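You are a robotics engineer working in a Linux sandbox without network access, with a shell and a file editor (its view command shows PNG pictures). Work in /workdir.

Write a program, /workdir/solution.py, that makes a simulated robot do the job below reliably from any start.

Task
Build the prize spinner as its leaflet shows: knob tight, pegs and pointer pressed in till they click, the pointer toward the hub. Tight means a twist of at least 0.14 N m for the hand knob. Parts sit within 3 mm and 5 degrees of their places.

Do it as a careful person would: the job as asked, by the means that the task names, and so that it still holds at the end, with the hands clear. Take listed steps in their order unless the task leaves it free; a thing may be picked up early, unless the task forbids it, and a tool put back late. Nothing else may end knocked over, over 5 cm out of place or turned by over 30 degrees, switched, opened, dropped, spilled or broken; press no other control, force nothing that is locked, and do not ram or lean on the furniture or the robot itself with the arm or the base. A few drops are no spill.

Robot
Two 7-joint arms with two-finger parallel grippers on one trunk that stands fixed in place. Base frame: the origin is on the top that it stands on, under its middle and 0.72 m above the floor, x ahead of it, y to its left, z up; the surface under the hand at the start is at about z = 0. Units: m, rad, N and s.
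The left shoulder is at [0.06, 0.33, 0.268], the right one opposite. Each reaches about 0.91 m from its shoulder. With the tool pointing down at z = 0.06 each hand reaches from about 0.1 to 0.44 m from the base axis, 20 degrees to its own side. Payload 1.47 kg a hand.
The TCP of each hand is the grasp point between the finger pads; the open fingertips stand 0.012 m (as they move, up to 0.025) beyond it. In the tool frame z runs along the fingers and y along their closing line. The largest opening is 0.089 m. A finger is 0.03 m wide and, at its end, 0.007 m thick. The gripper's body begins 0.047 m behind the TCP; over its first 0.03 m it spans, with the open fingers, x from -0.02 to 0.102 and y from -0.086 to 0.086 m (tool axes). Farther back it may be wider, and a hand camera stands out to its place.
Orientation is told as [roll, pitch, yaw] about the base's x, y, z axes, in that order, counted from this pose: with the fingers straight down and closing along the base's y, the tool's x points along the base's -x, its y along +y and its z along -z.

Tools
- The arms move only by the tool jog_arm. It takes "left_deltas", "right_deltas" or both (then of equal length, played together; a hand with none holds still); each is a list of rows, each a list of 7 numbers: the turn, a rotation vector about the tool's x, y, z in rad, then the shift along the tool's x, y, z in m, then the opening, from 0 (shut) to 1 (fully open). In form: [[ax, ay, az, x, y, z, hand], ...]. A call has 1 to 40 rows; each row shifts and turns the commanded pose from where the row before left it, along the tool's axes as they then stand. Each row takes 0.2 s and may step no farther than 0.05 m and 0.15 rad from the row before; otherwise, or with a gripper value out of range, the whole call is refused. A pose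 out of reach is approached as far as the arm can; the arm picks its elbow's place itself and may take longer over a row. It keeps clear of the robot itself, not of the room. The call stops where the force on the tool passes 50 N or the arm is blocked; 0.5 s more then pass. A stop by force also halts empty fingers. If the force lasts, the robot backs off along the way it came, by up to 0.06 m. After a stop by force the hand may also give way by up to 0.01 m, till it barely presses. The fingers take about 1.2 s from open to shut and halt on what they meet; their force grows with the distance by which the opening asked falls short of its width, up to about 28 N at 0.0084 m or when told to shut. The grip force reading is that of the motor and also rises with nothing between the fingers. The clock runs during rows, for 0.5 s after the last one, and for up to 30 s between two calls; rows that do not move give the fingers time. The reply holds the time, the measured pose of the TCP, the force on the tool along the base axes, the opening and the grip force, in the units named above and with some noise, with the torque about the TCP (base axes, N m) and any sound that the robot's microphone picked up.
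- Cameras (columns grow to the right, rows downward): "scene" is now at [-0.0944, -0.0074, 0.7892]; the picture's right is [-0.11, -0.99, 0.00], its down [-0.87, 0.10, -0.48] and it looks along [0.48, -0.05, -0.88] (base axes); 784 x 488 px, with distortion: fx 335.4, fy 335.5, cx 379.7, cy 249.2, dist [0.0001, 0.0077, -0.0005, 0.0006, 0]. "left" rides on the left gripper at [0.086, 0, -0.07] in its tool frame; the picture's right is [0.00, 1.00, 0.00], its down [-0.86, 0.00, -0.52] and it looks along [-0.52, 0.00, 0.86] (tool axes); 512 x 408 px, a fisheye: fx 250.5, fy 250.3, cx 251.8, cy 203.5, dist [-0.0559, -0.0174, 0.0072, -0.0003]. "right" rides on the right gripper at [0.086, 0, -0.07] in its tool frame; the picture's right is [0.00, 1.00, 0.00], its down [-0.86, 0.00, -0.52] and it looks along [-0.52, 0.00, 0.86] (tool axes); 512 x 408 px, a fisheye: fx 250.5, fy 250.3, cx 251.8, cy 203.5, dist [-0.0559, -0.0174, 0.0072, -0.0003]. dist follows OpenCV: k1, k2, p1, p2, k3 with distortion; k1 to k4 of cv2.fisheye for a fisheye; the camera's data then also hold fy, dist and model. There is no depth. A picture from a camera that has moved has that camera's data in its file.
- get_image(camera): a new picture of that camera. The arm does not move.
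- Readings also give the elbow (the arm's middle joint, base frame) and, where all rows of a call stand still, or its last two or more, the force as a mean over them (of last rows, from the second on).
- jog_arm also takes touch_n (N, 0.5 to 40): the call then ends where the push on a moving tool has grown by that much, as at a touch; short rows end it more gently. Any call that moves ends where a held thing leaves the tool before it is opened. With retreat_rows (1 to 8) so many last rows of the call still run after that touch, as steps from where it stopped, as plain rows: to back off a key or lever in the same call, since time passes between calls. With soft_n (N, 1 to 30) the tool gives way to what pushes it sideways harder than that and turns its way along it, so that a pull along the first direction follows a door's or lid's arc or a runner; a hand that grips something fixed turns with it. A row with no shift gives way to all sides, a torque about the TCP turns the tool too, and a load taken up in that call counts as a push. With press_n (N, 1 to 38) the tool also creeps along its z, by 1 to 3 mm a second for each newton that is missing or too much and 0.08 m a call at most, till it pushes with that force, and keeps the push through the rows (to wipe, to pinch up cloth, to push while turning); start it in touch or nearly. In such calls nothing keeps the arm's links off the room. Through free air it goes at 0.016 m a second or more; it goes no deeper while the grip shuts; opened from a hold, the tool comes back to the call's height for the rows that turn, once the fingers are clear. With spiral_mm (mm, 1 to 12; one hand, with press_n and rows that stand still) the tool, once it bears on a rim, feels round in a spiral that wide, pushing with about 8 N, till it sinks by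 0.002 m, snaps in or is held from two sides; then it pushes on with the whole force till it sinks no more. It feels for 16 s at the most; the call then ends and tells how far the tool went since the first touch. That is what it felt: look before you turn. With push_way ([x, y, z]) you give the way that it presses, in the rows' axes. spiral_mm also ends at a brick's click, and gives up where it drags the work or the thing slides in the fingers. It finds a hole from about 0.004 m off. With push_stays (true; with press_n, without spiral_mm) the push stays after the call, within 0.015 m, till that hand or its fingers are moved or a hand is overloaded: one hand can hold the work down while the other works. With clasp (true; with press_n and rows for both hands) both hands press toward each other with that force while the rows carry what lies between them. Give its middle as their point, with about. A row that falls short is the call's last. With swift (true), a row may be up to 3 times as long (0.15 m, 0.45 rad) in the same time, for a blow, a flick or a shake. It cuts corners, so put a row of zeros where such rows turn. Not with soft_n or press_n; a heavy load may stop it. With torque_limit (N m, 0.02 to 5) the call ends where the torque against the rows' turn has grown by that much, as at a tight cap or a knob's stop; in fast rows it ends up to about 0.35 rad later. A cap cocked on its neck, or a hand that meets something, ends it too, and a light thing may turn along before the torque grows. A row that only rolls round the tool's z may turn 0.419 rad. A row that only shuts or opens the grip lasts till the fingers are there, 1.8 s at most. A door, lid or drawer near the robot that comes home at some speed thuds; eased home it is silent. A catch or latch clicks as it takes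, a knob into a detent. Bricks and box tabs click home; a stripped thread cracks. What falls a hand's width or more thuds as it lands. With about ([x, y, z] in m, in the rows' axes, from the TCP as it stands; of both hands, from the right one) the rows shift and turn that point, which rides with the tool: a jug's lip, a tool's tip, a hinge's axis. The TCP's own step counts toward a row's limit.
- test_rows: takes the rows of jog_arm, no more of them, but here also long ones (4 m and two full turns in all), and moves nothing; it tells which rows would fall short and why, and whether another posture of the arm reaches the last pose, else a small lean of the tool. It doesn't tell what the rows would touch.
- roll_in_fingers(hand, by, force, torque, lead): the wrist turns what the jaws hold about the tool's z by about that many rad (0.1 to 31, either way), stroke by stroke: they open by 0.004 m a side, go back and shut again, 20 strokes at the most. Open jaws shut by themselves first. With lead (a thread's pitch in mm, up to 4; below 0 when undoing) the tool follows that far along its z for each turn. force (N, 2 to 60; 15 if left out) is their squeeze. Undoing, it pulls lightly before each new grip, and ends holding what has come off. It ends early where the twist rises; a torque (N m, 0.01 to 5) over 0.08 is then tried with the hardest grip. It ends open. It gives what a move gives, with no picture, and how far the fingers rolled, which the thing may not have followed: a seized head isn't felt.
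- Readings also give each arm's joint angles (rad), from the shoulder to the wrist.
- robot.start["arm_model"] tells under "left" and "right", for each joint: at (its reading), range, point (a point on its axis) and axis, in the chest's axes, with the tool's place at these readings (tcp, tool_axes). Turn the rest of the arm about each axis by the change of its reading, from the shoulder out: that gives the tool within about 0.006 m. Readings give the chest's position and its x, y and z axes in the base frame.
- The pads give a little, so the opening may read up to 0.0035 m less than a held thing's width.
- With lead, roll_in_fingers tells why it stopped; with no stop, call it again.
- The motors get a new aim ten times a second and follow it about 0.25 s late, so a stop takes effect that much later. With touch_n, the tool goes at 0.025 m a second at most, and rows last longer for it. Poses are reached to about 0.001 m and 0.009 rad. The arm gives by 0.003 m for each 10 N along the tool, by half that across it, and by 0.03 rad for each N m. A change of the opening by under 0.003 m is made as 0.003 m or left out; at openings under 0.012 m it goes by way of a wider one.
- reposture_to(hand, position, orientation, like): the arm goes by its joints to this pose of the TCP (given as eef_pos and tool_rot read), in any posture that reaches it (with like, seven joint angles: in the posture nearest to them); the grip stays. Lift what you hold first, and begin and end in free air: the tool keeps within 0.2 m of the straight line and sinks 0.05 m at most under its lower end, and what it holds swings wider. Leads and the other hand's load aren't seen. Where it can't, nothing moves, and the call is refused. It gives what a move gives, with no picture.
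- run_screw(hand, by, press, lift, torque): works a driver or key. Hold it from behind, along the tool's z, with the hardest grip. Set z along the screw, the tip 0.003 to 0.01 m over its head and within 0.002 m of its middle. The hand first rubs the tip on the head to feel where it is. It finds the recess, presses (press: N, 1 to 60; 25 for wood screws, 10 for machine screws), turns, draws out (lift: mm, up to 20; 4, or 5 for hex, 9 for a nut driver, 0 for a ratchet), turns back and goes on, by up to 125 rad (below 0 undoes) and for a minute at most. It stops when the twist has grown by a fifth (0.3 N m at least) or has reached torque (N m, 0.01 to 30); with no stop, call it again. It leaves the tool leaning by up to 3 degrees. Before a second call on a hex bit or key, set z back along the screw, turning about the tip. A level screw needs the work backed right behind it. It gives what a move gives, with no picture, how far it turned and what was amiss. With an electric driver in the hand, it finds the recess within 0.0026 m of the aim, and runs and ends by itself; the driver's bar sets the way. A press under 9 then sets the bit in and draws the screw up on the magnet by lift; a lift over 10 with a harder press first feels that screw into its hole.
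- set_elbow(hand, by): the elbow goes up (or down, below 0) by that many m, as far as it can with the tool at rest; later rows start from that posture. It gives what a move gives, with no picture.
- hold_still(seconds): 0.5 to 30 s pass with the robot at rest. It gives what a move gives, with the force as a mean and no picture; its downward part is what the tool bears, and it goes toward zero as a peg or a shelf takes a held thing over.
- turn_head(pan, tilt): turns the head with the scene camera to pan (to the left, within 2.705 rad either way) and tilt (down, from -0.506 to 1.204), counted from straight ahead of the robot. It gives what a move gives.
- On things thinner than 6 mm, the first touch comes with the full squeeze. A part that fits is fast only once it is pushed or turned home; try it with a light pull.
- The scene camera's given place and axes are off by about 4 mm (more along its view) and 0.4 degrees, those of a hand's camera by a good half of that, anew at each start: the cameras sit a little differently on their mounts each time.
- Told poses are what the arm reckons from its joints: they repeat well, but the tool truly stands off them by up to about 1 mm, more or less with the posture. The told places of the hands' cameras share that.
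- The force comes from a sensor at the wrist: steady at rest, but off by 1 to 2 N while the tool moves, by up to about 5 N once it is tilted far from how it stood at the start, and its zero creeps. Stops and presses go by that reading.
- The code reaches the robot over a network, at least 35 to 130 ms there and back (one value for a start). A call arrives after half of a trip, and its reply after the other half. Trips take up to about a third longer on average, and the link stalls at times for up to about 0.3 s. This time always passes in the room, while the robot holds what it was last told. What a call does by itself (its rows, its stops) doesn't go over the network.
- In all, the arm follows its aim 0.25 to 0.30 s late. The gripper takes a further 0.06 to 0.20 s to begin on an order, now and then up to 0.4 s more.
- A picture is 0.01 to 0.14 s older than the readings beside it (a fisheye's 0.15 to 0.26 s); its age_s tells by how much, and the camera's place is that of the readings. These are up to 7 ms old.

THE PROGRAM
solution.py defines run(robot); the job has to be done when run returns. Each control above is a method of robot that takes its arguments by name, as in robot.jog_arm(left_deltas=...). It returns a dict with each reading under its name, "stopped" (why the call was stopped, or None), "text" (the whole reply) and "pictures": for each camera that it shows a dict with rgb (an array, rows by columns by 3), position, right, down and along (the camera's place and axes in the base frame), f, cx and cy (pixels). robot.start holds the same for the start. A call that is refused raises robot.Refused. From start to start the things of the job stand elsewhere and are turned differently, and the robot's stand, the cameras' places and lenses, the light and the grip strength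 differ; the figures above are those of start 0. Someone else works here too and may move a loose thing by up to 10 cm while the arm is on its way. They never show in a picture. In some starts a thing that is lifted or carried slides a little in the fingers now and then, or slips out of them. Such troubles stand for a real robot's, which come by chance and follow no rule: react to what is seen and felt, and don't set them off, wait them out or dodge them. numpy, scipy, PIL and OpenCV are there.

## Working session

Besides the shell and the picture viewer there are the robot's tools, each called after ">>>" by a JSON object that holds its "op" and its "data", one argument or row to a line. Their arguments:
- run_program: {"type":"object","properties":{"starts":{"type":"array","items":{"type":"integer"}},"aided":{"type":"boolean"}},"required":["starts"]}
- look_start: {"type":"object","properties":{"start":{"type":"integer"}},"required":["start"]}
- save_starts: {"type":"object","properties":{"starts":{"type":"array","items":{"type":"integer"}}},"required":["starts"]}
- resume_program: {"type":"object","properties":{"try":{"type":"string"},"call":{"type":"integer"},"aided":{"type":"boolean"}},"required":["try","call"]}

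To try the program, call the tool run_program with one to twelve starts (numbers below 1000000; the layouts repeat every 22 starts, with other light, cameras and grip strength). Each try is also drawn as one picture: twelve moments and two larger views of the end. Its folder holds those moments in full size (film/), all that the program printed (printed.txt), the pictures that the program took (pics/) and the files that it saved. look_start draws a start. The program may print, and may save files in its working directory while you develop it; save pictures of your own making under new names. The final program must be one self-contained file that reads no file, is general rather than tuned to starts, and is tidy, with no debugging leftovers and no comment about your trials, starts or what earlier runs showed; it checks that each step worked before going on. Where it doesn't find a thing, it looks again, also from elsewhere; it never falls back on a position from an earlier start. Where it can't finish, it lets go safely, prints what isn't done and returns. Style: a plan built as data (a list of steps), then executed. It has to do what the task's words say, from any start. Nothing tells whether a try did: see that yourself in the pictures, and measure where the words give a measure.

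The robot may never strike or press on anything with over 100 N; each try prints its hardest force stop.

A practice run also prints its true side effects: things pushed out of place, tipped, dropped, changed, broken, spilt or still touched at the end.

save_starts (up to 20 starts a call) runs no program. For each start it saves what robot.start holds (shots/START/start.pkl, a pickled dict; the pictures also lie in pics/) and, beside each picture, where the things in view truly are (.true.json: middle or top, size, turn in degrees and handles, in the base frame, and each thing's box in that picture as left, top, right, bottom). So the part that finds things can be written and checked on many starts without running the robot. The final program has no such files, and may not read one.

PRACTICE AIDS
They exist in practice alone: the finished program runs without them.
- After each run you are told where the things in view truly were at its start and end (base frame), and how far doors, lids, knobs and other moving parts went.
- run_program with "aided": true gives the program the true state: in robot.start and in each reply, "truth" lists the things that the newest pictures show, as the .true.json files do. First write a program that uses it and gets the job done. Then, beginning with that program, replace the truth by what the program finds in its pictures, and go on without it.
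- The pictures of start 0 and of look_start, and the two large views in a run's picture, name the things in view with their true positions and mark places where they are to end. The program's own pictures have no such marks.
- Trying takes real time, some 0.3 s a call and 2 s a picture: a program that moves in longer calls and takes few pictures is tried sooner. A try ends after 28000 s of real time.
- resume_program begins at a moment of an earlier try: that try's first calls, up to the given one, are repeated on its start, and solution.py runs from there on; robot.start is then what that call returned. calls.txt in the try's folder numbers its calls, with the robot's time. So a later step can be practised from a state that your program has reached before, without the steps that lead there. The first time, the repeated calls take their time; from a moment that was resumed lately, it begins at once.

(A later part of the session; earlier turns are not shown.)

```bash
cd /workdir && wc -l src/*.py && cat src/a_geometry.py src/b_seeing.py
```

```text
  183 src/a_geometry.py
  156 src/b_seeing.py
  191 src/c_kit.py
  202 src/d_hands.py
  472 src/e_work.py
   52 src/f_plan.py
 1256 total
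"""Builds the prize spinner with two arms, guided by the hand cameras.

The steps are listed in PLAN at the end of the file.  Units: m, rad, N, s.
"""
import math
import time
from dataclasses import dataclass, field
from functools import cached_property

import cv2
import numpy as np
from scipy.ndimage import gaussian_filter1d
from scipy.spatial.transform import Rotation

MM = 0.001
X, Y, UP = np.eye(3)
TOOL_DOWN = np.diag([-1.0, 1.0, -1.0])


class Trouble(Exception):
    """A step cannot be carried on."""


# ------------------------------------------------------------------ geometry

def turn(vector):
    return Rotation.from_rotvec(vector).as_matrix()


def turn_vector(matrix):
    return Rotation.from_matrix(matrix).as_rotvec()


def unit(vector):
    return vector / (np.linalg.norm(vector, axis=-1, keepdims=True) + 1e-12)


def level(vector):
    return vector * [1, 1, 0]


def heading(angle):
    return np.array([math.cos(angle), math.sin(angle), 0.0])


def bearing(vector):
    return math.atan2(vector[1], vector[0])


def wrap(angle, period=2 * math.pi):
    return (angle + period / 2) % period - period / 2


def swing(a, b):
    """The shortest turn from direction a to direction b."""
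    axis = np.cross(a, b)
    return turn(unit(axis) * math.atan2(np.linalg.norm(axis), np.dot(a, b)))


def downward(yaw, lean=0.0):
    """Tool axes with the fingers down; lean tips them about their closing line."""
    return turn(UP * yaw) @ turn(Y * lean) @ TOOL_DOWN


@dataclass
class Pose:
    at: np.ndarray
    axes: np.ndarray = field(default_factory=lambda: np.eye(3))

    def __matmul__(self, other):
        return Pose(self.place(other.at), self.axes @ other.axes)

    def place(self, points):
        return points @ self.axes.T + self.at

    def inverse(self):
        return Pose(-self.at @ self.axes, self.axes.T)

    def shifted(self, by):
        return Pose(self.at + by, self.axes)

    def spun(self, angle):
        """Turned about the plumb line through its origin."""
        return Pose(self.at, turn(UP * angle) @ self.axes)

    def nudged(self, change):
        """Shifted by change[:3] and turned by change[3:] along its own axes."""
        return self @ Pose(change[:3], turn(change[3:]))

    @property
    def yaw(self):
        return bearing((swing(self.axes[:, 2], UP) @ self.axes)[:, 0])

    @property
    def tilt(self):
        return math.acos(np.clip(self.axes[2, 2], -1, 1))


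def tool_yaw(tool):
    return Pose(tool.at, tool.axes @ TOOL_DOWN).yaw


# -------------------------------------------------------------------- shapes

def circle(radius, count=24, middle=(0, 0)):
    """A polygon whose sides touch the circle."""
    angles = np.arange(count) * 2 * math.pi / count
    return np.c_[np.cos(angles), np.sin(angles)] * radius / math.cos(math.pi / count) + middle


def rectangle(x0, x1, y0, y1):
    return np.array([[x0, y0], [x1, y0], [x1, y1], [x0, y1]], float)


def trace(corners, z, spacing=3.0, closed=True):
    """Points and tangents (rows of six) along a level polygon given in mm."""
    corners = np.c_[corners, np.full(len(corners), z)]
    ends = np.roll(corners, -1, 0) if closed else corners[1:]
    rows = []
    for a, b in zip(corners, ends):
        count = max(1, round(np.linalg.norm(b - a) / spacing))
        rows += [np.r_[(a + (b - a) * (i + 0.5) / count) * MM, unit(b - a)] for i in range(count)]
    return np.array(rows)


class Prism:
    """An upright convex solid; its corners (anticlockwise) and heights are in mm."""

    def __init__(self, corners, low, high, spacing=3.0, domed=False):
        self.top, self.bottom = trace(corners, high, spacing), trace(corners, low, spacing)
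        self.domed = domed
        self.corners = np.c_[corners, np.zeros(len(corners))] * MM
        self.sides = unit(np.cross(np.roll(self.corners, -1, 0) - self.corners, UP))
        self.normals = np.r_[self.sides, [UP, -UP]]
        self.limits = np.r_[(self.sides * self.corners).sum(1), high * MM, -low * MM]
        count = max(1, round((high - low) / spacing))
        self.heights = (low + (high - low) * (np.arange(count) + 0.5) / count) * MM

    def edges(self, eye):
        """Its rims, and the upright edges that bound it as seen from eye."""
        facing = ((eye - self.corners) * self.sides).sum(1) > 0
        uprights = [np.r_[corner + UP * z, UP]
                    for corner in self.corners[facing != np.roll(facing, 1)] for z in self.heights]
        top = self.top
        if self.domed:
            top = top[((eye - top[:, :3]) * np.cross(top[:, 3:], UP)).sum(1) < 0]
        return np.r_[top, self.bottom, np.reshape(uprights, (-1, 6))]

    def hides(self, points, eye, margin):
        outside = points @ self.normals.T - self.limits - margin
        rate = (eye - points) @ self.normals.T + 1e-12
        crossing = -outside / rate
        enters = np.where(rate < 0, crossing, 0).max(1)
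        leaves = np.where(rate > 0, crossing, 1).min(1)
        return np.maximum(enters, 0) < np.minimum(leaves, 1)


class Shape:
    """Solids, and marks (rims of holes, printed lines) on their upper faces."""

    def __init__(self, solids, marks=(), plain=()):
        self.solids = list(solids) + list(plain)
        self.outlined = solids
        self.marks = np.concatenate([np.zeros((0, 6)), *marks])

    def hides(self, points, eye, margin):
        hidden = np.zeros(len(points), bool)
        for solid in self.solids:
            hidden |= solid.hides(points, eye, margin)
        return hidden

    def edges(self, eye):
        """Points and tangents of the edges that show from eye, in its own axes."""
        edges = np.concatenate([self.marks] + [solid.edges(eye) for solid in self.outlined])
        return edges[~self.hides(edges[:, :3], eye, -0.15 * MM)]


def finger_shape(width):
    half = width / MM / 2
    sections = ((half + 0.8, half + 9, -20, 25), (half + 0.8, half + 14, -20, 8), (half + 1, half + 38, -60, -17))
    return Shape([Prism(rectangle(-15, 15, *sorted((side * inner, side * outer))), low, high, 100)
                  for side in (-1, 1) for inner, outer, low, high in sections])


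# -------------------------------------------------------------------- seeing

def told_pose(picture):
    u, _, vt = np.linalg.svd(np.array([picture["right"], picture["down"], picture["along"]]).T)
    return Pose(np.array(picture["position"], float), u @ vt)


class View:
    """One picture of a hand's fisheye camera."""

    LAST_ROW = 335
    WIDEST_ANGLE = 0.98

    def __init__(self, picture, tool, mount):
        self.image = picture["rgb"].astype(np.float32)
        self.focal = np.array([picture["f"], picture["fy"]])
        self.centre = np.array([picture["cx"], picture["cy"]])
        self.distortion = np.r_[picture["dist"][:4][::-1], 1]
        self.told = told_pose(picture)
        self.camera = self.told.nudged(mount)
        self.tool = tool
        self.blinds = []        # shapes and poses of what is in the way

    @cached_property
    def board_colour(self):
        """The colour of the tan board, against which other colours are judged."""
        pixels = self.image[:self.LAST_ROW:4, ::4].reshape(-1, 3) + 1
        green, blue = pixels[:, 1:].T / pixels[:, 0]
        tan = pixels[(green > 0.72) & (green < 1.03) & (blue > 0.36) & (blue < 0.72) & (pixels[:, 0] > 70)]
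        if len(tan) < 50:
            return np.array([200.0, 170.0, 115.0])
        return np.median(tan[tan[:, 1] >= np.percentile(tan[:, 1], 40)], axis=0)

    def project(self, points, camera=None):
        camera = camera or self.camera
        local = (points - camera.at) @ camera.axes
        across = np.hypot(local[..., 0], local[..., 1]) + 1e-12
        angle = np.arctan2(across, local[..., 2])
        spread = angle * np.polyval(self.distortion, np.minimum(angle, 1.3) ** 2) / across
        return local[..., :2] * spread[..., None] * self.focal + self.centre

    def frames(self, points):
        pixels = self.project(points)
        ahead = unit(points - self.camera.at) @ self.camera.axes[:, 2]
        return ((ahead > math.cos(self.WIDEST_ANGLE)) & (pixels > 5).all(-1)
                & (pixels < [self.image.shape[1] - 6, self.LAST_ROW]).all(-1))

    def shows(self, points, blinds=()):
        shown = self.frames(points)
        for shape, pose in [*self.blinds, *blinds]:
            back = pose.inverse()
            shown &= ~shape.hides(back.place(points), back.place(self.camera.at), 0.8 * MM)
        return shown

    def sample(self, pixels):
        pixels = pixels.astype(np.float32)
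        return cv2.remap(self.image, pixels[..., 0], pixels[..., 1], cv2.INTER_CUBIC)

    def match(self, shape, pose, reach, blinds=()):
        """Pairs the shape's visible edges with picture edges up to reach pixels away."""
        edges = shape.edges(pose.inverse().place(self.camera.at))
        edges = edges[self.shows(pose.place(edges[:, :3]), blinds)]
        if not len(edges):
            return Matches(self, np.zeros((0, 3)), *np.zeros((2, 0, 2)), np.zeros(0))
        pixels = self.project(pose.place(edges[:, :3]))
        along = unit(self.project(pose.place(edges[:, :3] + 0.1 * MM * edges[:, 3:])) - pixels)
        across = along[:, ::-1] * [1, -1]
        steps = np.arange(-reach - 2, reach + 2.01, 0.25)
        line = pixels[:, None] + steps[:, None] * across[:, None]
        profile = sum(self.sample(line + side * along[:, None]) for side in (-0.8, 0, 0.8)) / 3
        slope = 4 * np.linalg.norm(gaussian_filter1d(profile, 2.5, axis=1, order=1), axis=2)
        before, peak, after = slope[:, :-2], slope[:, 1:-1], slope[:, 2:]
        steps = steps[1:-1]
        is_peak = (peak >= before) & (peak > after) & (abs(steps) <= reach)
        merit = is_peak * peak * np.exp(-0.5 * (steps / (0.7 * reach)) ** 2)
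        best = np.arange(len(edges)), merit.argmax(1)
        bend = np.minimum(before[best] - 2 * peak[best] + after[best], -1e-6)
        offset = steps[best[1]] + 0.25 * np.clip(0.5 * (before[best] - after[best]) / bend, -1, 1)
        contrast = is_peak[best] * peak[best] / (4 + 0.06 * profile.mean((1, 2)))
        return Matches(self, edges[:, :3], pixels + offset[:, None] * across, across, np.clip(contrast, 0, 1) ** 2)


@dataclass
class Matches:
    view: View
    points: np.ndarray
    pixels: np.ndarray
    across: np.ndarray
    weights: np.ndarray

    def misses(self, pose, camera=None):
        return ((self.view.project(pose.place(self.points), camera) - self.pixels) * self.across).sum(1)


@dataclass
class Sighting:
    pose: Pose
    support: float      # share of the visible edges that the picture confirms
    count: int          # number of visible edge points


def solve(misses, weights, change, spread, scale):
    """Improves change by robust least squares; its parts are expected to lie within spread."""
    spread = np.asarray(spread, float)
    free = np.flatnonzero(spread)
    change = change.copy()
    for _ in range(3):
        now = misses(change)
        slopes = np.array([misses(change + 1e-6 * np.eye(len(spread))[i]) - now for i in free]).T / 1e-6
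        trust = weights / (scale ** 2 + now ** 2)
        normal = slopes.T @ (slopes * trust[:, None]) + np.diag(spread[free] ** -2)
        change[free] -= np.linalg.solve(normal, slopes.T @ (trust * now) + change[free] / spread[free] ** 2)
    return change


def fit(views, shape, guess, spread, reach=5, blinds=()):
    """Moves the shape from guess until its edges lie on those in the views."""
    def misses(change):
        return np.concatenate([matches.misses(guess.nudged(change)) for matches in found])

    change = np.zeros(6)
    for limit in [r for r in (12, 8, 5, 3, 2) if r <= reach] + [1.5, 1.5]:
        found = [view.match(shape, guess.nudged(change), limit, blinds) for view in views]
        weights = np.concatenate([matches.weights for matches in found])
        if len(weights) < 6:
            return Sighting(guess, 0.0, len(weights))
        change = solve(misses, weights, change, spread, limit / 4)
    support = np.mean((abs(misses(change)) < 0.9) * np.sqrt(weights))
    return Sighting(guess.nudged(change), float(support), len(weights))


def finger_middle(view, width):
    """Where along the tool's y the middle between the fingertips shows, or None if they are unclear."""
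    places = []
    for side in (-1, 1):
        edge = np.array([[0.015, side * (width / 2 + 0.0073), z, *UP] for z in np.linspace(0.017, 0.023, 8)])
        sighting = fit([view], Shape([], [edge]), view.tool, [0, 2 * MM, 0, 0, 0, 0], 3)
        if sighting.support < 0.8:
            return None
        places.append((view.tool.inverse() @ sighting.pose).at[1])
    return np.mean(places) if abs(places[0] - places[1]) < 2.5 * MM else None


def calibrate(views, shape, guess):
    """Finds how the camera really sits on its mount, from views of one thing that lies still."""
    def misses(change):
        return np.concatenate([m.misses(guess.nudged(change[:6]), m.view.told.nudged(change[6:])) for m in found])

    found = [view.match(shape, fit([view], shape, guess, FREE, 8).pose, 1.5) for view in views]
    weights = np.concatenate([matches.weights for matches in found])
    change = np.zeros(12)
    for scale in (3, 1, 0.5, 0.4):
        change = solve(misses, weights, change, FREE + [1 * MM] * 3 + [0.002] * 3, scale)
    return change[6:], guess.nudged(change[:6]), float(np.median(abs(misses(change))))
```

```bash
cd /workdir && cat src/c_kit.py src/d_hands.py
```

```text
# ------------------------------------------------------------------- the kit

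TABLE, BOARD, RACK, RAILS, DECK = 0.0, 0.012, 0.014, 0.020, 0.036     # heights that things stand at

SLIDE = [5 * MM, 5 * MM, 0, 0, 0, 0]
SLIDE_AND_TURN = [5 * MM, 5 * MM, 0, 0, 0, 0.1]
ON_BOARD = [5 * MM, 5 * MM, 1 * MM, 0.003, 0.003, 0.1]
FREE = [10 * MM] * 3 + [0.05] * 3


@dataclass
class Part:
    """A piece of the kit.  Its origin lies on its axis, at its lower end."""
    name: str
    shape: Shape
    face: Prism             # the solid whose top face is searched for
    swatches: tuple         # (points, colour range) pairs that tell it from other things
    rests: tuple            # heights at which it may stand, the usual one first
    clarity: float          # the least support for a sighting
    width: float = 0.0      # between the pads
    grip_height: float = 0.0    # of the fingertips over its lower end
    bored: bool = False
    turns: tuple = (0.0,)   # the turns that are searched
    cell: float = 1 * MM        # the step of the search

    @property
    def height(self):
        return max(solid.top[0, 2] for solid in self.shape.solids)

    @property
    def round(self):
        return len(self.turns) == 1 and self.cell <= MM


def swatch(corners, z, brightness, red, blue):
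    """A colour relative to the board: ranges of brightness, log red/green and log blue/green."""
    return trace(corners, z, 100)[:, :3], np.array([brightness, red, blue])


def ring(name, radius, height, grip_height, rests, *colour):
    body = Prism(circle(radius), 0, height)
    shape = Shape([body], [trace(circle(4.1, 12), height)])
    face = swatch(circle(0.7 * radius, 12), height, *colour)
    return Part(name, shape, body, (face,), rests, 0.65, 2 * radius * MM, grip_height * MM, bored=True)


SECTOR = math.pi / 4
HOLES = np.array([0.080 * heading((k + 0.5) * SECTOR) + 0.009 * UP for k in range(8)])
SOCKET = np.array([0.113, 0.0, 0.0])


def make_wheel():
    disc, hub = Prism(circle(95, 72), 0, 9, 8), Prism(circle(17.8), 9, 26.6)
    marks = [trace(circle(4.25, 12), 26.6)]
    for hole in HOLES[:, :2] / MM:
        marks.append(trace(circle(3.5, 10, hole), 9))
        marks += [trace(np.outer(span, unit(hole)), 9, 4, False) for span in ((42, 74), (86, 92))]
    teal, red = ((0.4, 1.2), (-1.5, -0.45), (0.1, 0.7)), ((0.35, 1.2), (0.35, 1.3), (-0.1, 0.6))
    spots = np.array([heading(a)[:2] * r for a in (-0.25, 0.25, math.pi - 0.25, math.pi + 0.25) for r in (62, 88)])
    swatches = tuple((np.c_[points, np.full(len(points), 9)] * MM, np.array(colour))
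                     for points, colour in ((spots, teal), (spots[:, ::-1], red)))
    return Part("wheel", Shape([hub], marks, [disc]), disc, swatches, (BOARD,), 0.65, 0.035, 0.012, cell=2.5 * MM)


def make_plinth():
    slab = Prism(rectangle(-90, 140, -90, 90), -22, 0, 8)
    shape = Shape([slab, Prism(circle(3.85, 12), 0, 54.8)], [trace(rectangle(107.7, 118.3, -5.3, 5.3), 0, 1.5)])
    wood = swatch(circle(70, 12, (25, 0)), 0, (0.25, 0.8), (-0.15, 0.3), (0.05, 0.45))
    return Part("plinth", shape, slab, (wood,), (DECK,), 0.62, turns=np.radians(np.arange(-88, 90, 2)), cell=2.5 * MM)


def make_pointer():
    corners = np.array([[-24.6, 0], [-4.2, -10.9], [11.8, -7.9], [11.8, 7.9], [-4.2, 10.9]])
    head = Prism(corners, 52.5, 64, 2)
    shape = Shape([head, Prism(rectangle(-7.8, 7.8, -7.8, 7.8), 12.5, 52.5), Prism(rectangle(-5, 5, -5, 5), 0, 12.5, 2)])
    red = swatch(0.5 * corners, 64, (0.25, 1.1), (0.45, 1.8), (0, 0.6))
    return Part("pointer", shape, head, (red,), (RACK,), 0.6, 0.022, 0.0465, turns=np.radians(np.arange(-180, 180, 10)))


def make_peg():
    body = Prism(circle(5.8), 8, 27.4, 1.5, domed=True)
    wood = swatch(circle(2.5, 6), 28.5, (0.12, 0.95), (-0.2, 0.5), (-0.3, 0.45))
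    return Part("peg", Shape([body, Prism(circle(3.1, 16), 0, 8, 1.5)]), body, (wood,), (RACK,), 0.88, 0.0116, 0.013, cell=0.7 * MM)


def make_knob():
    body = Prism(circle(15.2), 10.6, 20.5)
    grey = [swatch(circle(r, 12), 20.5, (0.1, 0.75), (-0.35, 0.05), (0.15, 0.55)) for r in (2, 10)]
    return Part("knob", Shape([body], plain=[Prism(circle(8.5), 0, 10.6)]), body, tuple(grey), (BOARD, TABLE), 0.6, 0.031, 0.009)


PLINTH, WHEEL, POINTER, PEG, KNOB = make_plinth(), make_wheel(), make_pointer(), make_peg(), make_knob()
COLLAR = ring("collar", 14.9, 14, 5, (BOARD, TABLE), (1.0, 2.4), (-0.35, 0), (0.15, 0.55))
BEARING = ring("bearing", 11.6, 9, 2, (BOARD, TABLE), (0.55, 2.2), (-0.35, 0), (0.15, 0.55))
WASHER = ring("washer", 12.7, 4, 0, (RAILS, BOARD, TABLE), (0.25, 1.7), (-0.35, 0.35), (-1.5, 0.1))
RACK_SHAPE = Shape([Prism(circle(40), -20, 6.5)])


# ------------------------------------------------------------------- finding

def colours(view, points):
    """Brightness, log red/green and log blue/green at the points, relative to the board."""
    rgb = (view.sample(view.project(points)[None])[0].clip(0) + 2) / view.board_colour
    return np.c_[rgb.mean(1), np.log(rgb[:, [0, 2]] / rgb[:, [1]])]


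def has_colours(view, part, pose, blinds=()):
    for points, limits in part.swatches:
        points = pose.place(points)
        points = points[view.shows(points, blinds)]
        if len(points) < 2:
            return False
        seen = colours(view, points)
        if np.mean(((seen >= limits[:, 0]) & (seen <= limits[:, 1])).all(1)) < 0.7:
            return False
    if part.bored:
        bore = colours(view, pose.place(trace(circle(1.5, 4), part.face.top[0, 2] / MM)[:, :3]))
        return bore[:, 0].min() < 0.55 * np.percentile(seen[:, 0], 20) or np.median(bore[:, 2]) > seen[:, 2].max() + 0.3
    return True


def outline_places(view, part, rest, middle, reach, count):
    """Poses within reach of middle at which the picture's edges best follow the part's top face."""
    outline = part.face.top
    margin = math.ceil(np.linalg.norm(outline[:, :2], axis=1).max() / part.cell) + 1
    half = math.ceil(reach / part.cell) + margin
    offsets = np.arange(-half, half + 1) * part.cell
    grid = np.dstack([*np.meshgrid(middle[0] + offsets, middle[1] + offsets), np.full([len(offsets)] * 2, rest)])
    lifted = grid + UP * outline[0, 2]
    plan = cv2.GaussianBlur(view.sample(view.project(lifted)), (0, 0), 0.8)
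    slope = cv2.Sobel(plan, cv2.CV_32F, 1, 0, scale=1 / 8) + 1j * cv2.Sobel(plan, cv2.CV_32F, 0, 1, scale=1 / 8)
    floor = (2 + 0.02 * plan.mean(2)) ** 2
    grain = view.frames(lifted) * (slope ** 2).sum(2) / ((abs(slope) ** 2).sum(2) + floor)
    grain = np.dstack([grain.real, grain.imag]).astype(np.float32)
    scores = []
    for angle in part.turns:
        points, along = outline[:, :3] @ turn(UP * angle).T, outline[:, 3:] @ turn(UP * angle).T
        across = -(along[:, 0] + 1j * along[:, 1]) ** 2
        stencil = np.zeros((2 * margin + 1, 2 * margin + 1, 2), np.float32)
        columns, rows = (np.round(points[:, :2] / part.cell).astype(int) + margin).T
        np.add.at(stencil, (rows, columns), np.c_[across.real, across.imag] / len(points))
        scores.append(cv2.matchTemplate(grain, stencil, cv2.TM_CCORR))
    best, which = np.max(scores, axis=0), np.argmax(scores, axis=0)
    rows, columns = np.nonzero((best == cv2.dilate(best, np.ones((7, 7)))) & (best > 0.15))
    return [Pose(grid[rows[i] + margin, columns[i] + margin], turn(UP * part.turns[which[rows[i], columns[i]]]))
            for i in np.argsort(-best[rows, columns])[:count]]


def stand(pose):
    """The rack that hides the foot of a part standing in it."""
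    return [(RACK_SHAPE, pose)] if abs(pose.at[2] - RACK) < MM else []


def settle_wheel(view, guess, spread, blinds=()):
    """Fits the wheel in the turn, nearest to that of guess, at which its colours come right."""
    sightings = [fit([view], WHEEL.shape, guess.nudged(np.r_[0, 0, 0, UP * angle]), spread, 5, blinds)
                 for angle in np.radians([0, -15, 15, -7, 7, 22])]
    best = max(sightings, key=lambda sighting: sighting.support)
    for sectors in (0, 1, -1, 2):
        pose = best.pose.nudged(np.r_[0, 0, 0, UP * sectors * SECTOR])
        if has_colours(view, WHEEL, pose, blinds):
            return Sighting(pose, best.support, best.count)
    return Sighting(guess, 0.0, 0)


def find(view, part, middle, reach, blinds=(), rests=None):
    """Every such part that stands within reach of middle, the clearest first."""
    clarity = part.clarity - 0.15 * (reach < 0.03)
    spread = ON_BOARD if part.cell > MM else SLIDE_AND_TURN if len(part.turns) > 1 else SLIDE

    def merit(sighting):
        return sighting.support + 0.12 * (abs(sighting.pose.at[2] - part.rests[0]) < MM)

    def direction(sighting):
        return unit(sighting.pose.at + UP * part.face.top[0, 2] - view.camera.at)

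    found = []
    for rest in rests or part.rests:
        for pose in outline_places(view, part, rest, middle, reach, 60 if part.cell <= MM else 4):
            if part is WHEEL:
                found.append(settle_wheel(view, pose, spread, blinds))
            elif has_colours(view, part, pose, blinds):
                found += [fit([view], part.shape, pose, spread, pixels, [*blinds, *stand(pose)]) for pixels in (3, 5)]
    distinct = []
    for sighting in sorted(found, key=merit, reverse=True):
        if (sighting.support > clarity and sighting.count >= 15 and has_colours(view, part, sighting.pose, blinds)
                and all(np.linalg.norm(direction(sighting) - direction(other)) > 0.05 for other in distinct)):
            distinct.append(sighting)
    return distinct


# --------------------------------------------------------------------- hands

FULL_WIDTH = 0.0888
FINGERTIP = 0.0247      # how far the fingertips stand beyond the TCP
CLEAR_HEIGHT = 0.135    # all that stands on the board is lower than this
SIDEWAYS_GIVE = 0.3     # a loaded arm yields outward by this share of what it yields upward


@dataclass
class Load:
    part: Part
    hold: Pose          # the part in the tool's axes
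    home: Pose          # where the part stood


class Hand:
    """One arm.  It keeps track of the pose that was commanded, as rows build on that."""

    def __init__(self, robot, side):
        self.robot, self.side = robot, side
        self.sign = 1 if side == "left" else -1
        self.shoulder = np.array([0.06, 0.33 * self.sign, 0.268])
        self.mount = np.zeros(6)
        self.camera_places = []     # the tool in the camera's axes, as told with each picture
        self.middles = []           # where the camera saw the middle between the fingers
        self.load = None
        self.read(robot.start)
        self.opening = self.width
        self.aim = self.tool

    def read(self, reply):
        side = self.side
        rotation = Rotation.from_euler("xyz", reply[side + "_tool_rot"]).as_matrix()
        self.tool = Pose(np.array(reply[side + "_eef_pos"]), rotation @ TOOL_DOWN)
        self.force = np.array(reply[side + "_ft_force"])
        self.torque = np.array(reply[side + "_wrist_torque"])
        self.width = reply[side + "_width"]
        self.joints = reply[side + "_joint angles"]
        self.stopped = reply["stopped"]
        self.clicked = any(line.startswith("heard:") and ("snap" in line or "click" in line)
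                           for line in reply["text"].splitlines())

    @property
    def carried(self):
        """Where the held part is."""
        return self.tool @ self.load.hold

    def holding_at(self, pose):
        """The tool's pose that puts the held part at pose."""
        return pose @ self.load.hold.inverse()

    def outward(self, point):
        return bearing(point - self.shoulder)

    def twist(self, pose, near=math.pi):
        """How far the wrist is wound at this pose; it reaches from about 0.3 to 5.9."""
        return near + wrap(tool_yaw(pose) - self.outward(pose.at) - near)

    def path(self, goal, step):
        """Poses on a straight line to goal, turning the way that the wrist can go."""
        start = self.aim
        twist_from = self.twist(start, math.pi + self.sign * self.joints[6])
        small = np.linalg.norm(turn_vector(start.axes.T @ goal.axes)) < 0.2
        twist_to = self.twist(goal, twist_from if small else math.pi)
        lean_from, lean_to = (turn_vector(swing(-UP, pose.axes[:, 2])) for pose in (start, goal))
        count = max(1, math.ceil(np.linalg.norm(goal.at - start.at) / step))
        while True:
            poses = []
            for share in np.linspace(0, 1, count + 1):
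                at = start.at + share * (goal.at - start.at)
                yaw = self.outward(at) + twist_from + share * (twist_to - twist_from)
                poses.append(Pose(at, turn(lean_from + share * (lean_to - lean_from)) @ downward(yaw)))
            if all(np.linalg.norm(turn_vector(a.axes.T @ b.axes)) < 0.145 for a, b in zip(poses, poses[1:])):
                return poses[1:]
            count += 1

    def jog(self, poses, **options):
        """Runs through the poses, one a row."""
        rows, before = [], self.aim
        for pose in poses:
            step = before.inverse() @ pose
            rows.append([*map(float, np.r_[turn_vector(step.axes), step.at]), min(1.0, self.opening / FULL_WIDTH)])
            before = pose
        for first in range(0, len(rows), 40):
            self.read(self.robot.jog_arm(**{self.side + "_deltas": rows[first:first + 40]}, **options))
            if self.stopped:
                break
        self.aim = self.tool if self.stopped or "press_n" in options else poses[-1]
        if self.load and self.opening == 0 and self.width < self.load.part.width / 2:
            part, self.load = self.load.part, None
            raise Trouble(f"the {part.name} slipped out of the fingers")

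    def move(self, goal, step=0.04):
        """Goes to goal through free air and makes sure that it got there."""
        for _ in range(3):
            self.jog(self.path(goal, step))
            if self.stopped:
                raise Trouble(f"the {self.side} arm was stopped: {self.stopped}")
            error = self.tool.at - goal.at
            error_turn = turn_vector(self.tool.axes @ goal.axes.T)
            if np.linalg.norm(error) < 1.8 * MM and np.linalg.norm(error_turn) < 0.015:
                self.aim = Pose(goal.at + 0.25 * error, turn(0.25 * error_turn) @ goal.axes)
                return
            print("   resync", self.side, error / MM, error_turn)  #dbg
            self.aim = self.tool
        raise Trouble(f"the {self.side} hand cannot reach {np.round(goal.at, 3)}")

    def feel_to(self, goal, newtons):
        """Goes slowly toward goal; tells whether it got there without meeting that force."""
        self.jog(self.path(goal, 0.004), touch_n=newtons)
        return not self.stopped

    def rise(self):
        """Goes straight up until the fingers and their load clear everything."""
        lowest = min(self.aim.at[2] - FINGERTIP, self.carried.at[2] if self.load else math.inf)
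        if lowest < CLEAR_HEIGHT - 0.005:
            self.move(self.aim.shifted(UP * (CLEAR_HEIGHT - lowest)), 0.025)

    def travel(self, goal, opening=None):
        """Goes up, across and down to goal."""
        turning = np.linalg.norm(turn_vector(self.aim.axes.T @ goal.axes)) > 0.3
        if turning or np.linalg.norm(level(goal.at - self.aim.at)) > 0.012:
            self.rise()
            self.opening = self.opening if opening is None else opening
            hang = max(FINGERTIP, self.tool.at[2] - self.carried.at[2] if self.load else 0)
            if goal.at[2] < CLEAR_HEIGHT + hang - 0.005:
                self.move(Pose(level(goal.at) + UP * (CLEAR_HEIGHT + hang), goal.axes))
        self.opening = self.opening if opening is None else opening
        self.move(goal, 0.03)

    def tap_in(self, mouth, depth):
        """Finds the close fit that the held part enters at mouth by light taps around it; tells whether it is in."""
        self.move(self.holding_at(mouth.shifted(UP * 2 * MM)), 0.01)
        idle, middle = self.force[2], self.aim.shifted(0.5 * level(mouth.at - self.carried.at))
        sink, taps, lift = 3 * MM, 0, []
        while taps < 36:
            spot = middle.shifted(0.24 * MM * math.sqrt(taps) * heading(2.4 * taps) - UP * sink)
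            self.jog([spot.shifted(UP * height * MM) for height in lift] + [spot])
            force = self.force[2] - idle
            print("     tap", taps, np.round((self.carried.at - mouth.at) / MM, 1), round(force, 1))  #dbg
            if force > 1.5:
                sink, taps, lift = sink - MM * (force > 5), taps + 1, [4, 4, 2]
            elif mouth.at[2] - self.carried.at[2] < depth:
                sink, lift = sink + 1.2 * MM, []
            else:
                return True
        self.ease(5 * MM)
        return False

    def push(self, anchor, line, idle):
        """Presses down step by step, keeping the tool's point anchor on the plumb line through line.

        Yields that point's height and the force beyond idle that the hand has taken up.
        """
        stiff, force = 0.0, 0.0
        while True:
            step = (1.0 if force < 6 else 1.8) * MM
            before = self.tool.place(anchor)
            astray = level(line - before)
            astray[abs(astray) < 0.5 * MM] = 0
            give = SIDEWAYS_GIVE * stiff * step * heading(self.outward(line))
            self.jog([self.aim.shifted(0.6 * astray - give - UP * step)])
            if self.stopped:
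                raise Trouble(f"the {self.side} arm was stopped: {self.stopped}")
            height, force = self.tool.place(anchor)[2], self.force[2] - idle
            stiff = np.clip(1 - (before[2] - height) / step, 0, 1) * (force > 1.5)
            print("     push z %.2f F %.1f side %s f %s" % (height / MM, force, np.round((self.tool.place(anchor) - line)[:2] / MM, 2), self.force[:2]))  #dbg
            yield height, force

    def ease(self, up=0.0):
        """Takes the load off the arm by asking for the pose that it has."""
        self.jog([self.tool.shifted(UP * up * share) for share in ((0.2, 0.5, 1) if up else (0,))])

    def grip(self, opening):
        self.opening = opening
        self.jog([self.aim])

    def release(self, margin=0.012):
        part, self.load = self.load.part, None
        self.grip(part.width + margin)

    def roll(self, **options):
        self.read(self.robot.roll_in_fingers(hand=self.side, **options))
        self.aim, self.opening = self.tool, self.width

    def look(self):
        """A picture at rest.  The camera's pose is told more finely than the tool's, so the view goes by that."""
        time.sleep(0.45)
        picture = self.robot.get_image(camera=self.side)["pictures"][self.side]
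        camera = told_pose(picture)
        self.camera_places.append(camera.inverse() @ self.tool)
        tool = Pose(np.mean([place.at for place in self.camera_places], axis=0),
                    Rotation.from_matrix([place.axes for place in self.camera_places]).mean().as_matrix())
        view = View(picture, camera @ tool, self.mount)
        middle = finger_middle(view, self.width) if self.opening == 0 else None
        print("   middle", middle and middle / MM)  #dbg
        if middle is not None:
            self.middles.append(middle)
        view.blinds.append((finger_shape(self.width), view.tool))
        return view
```

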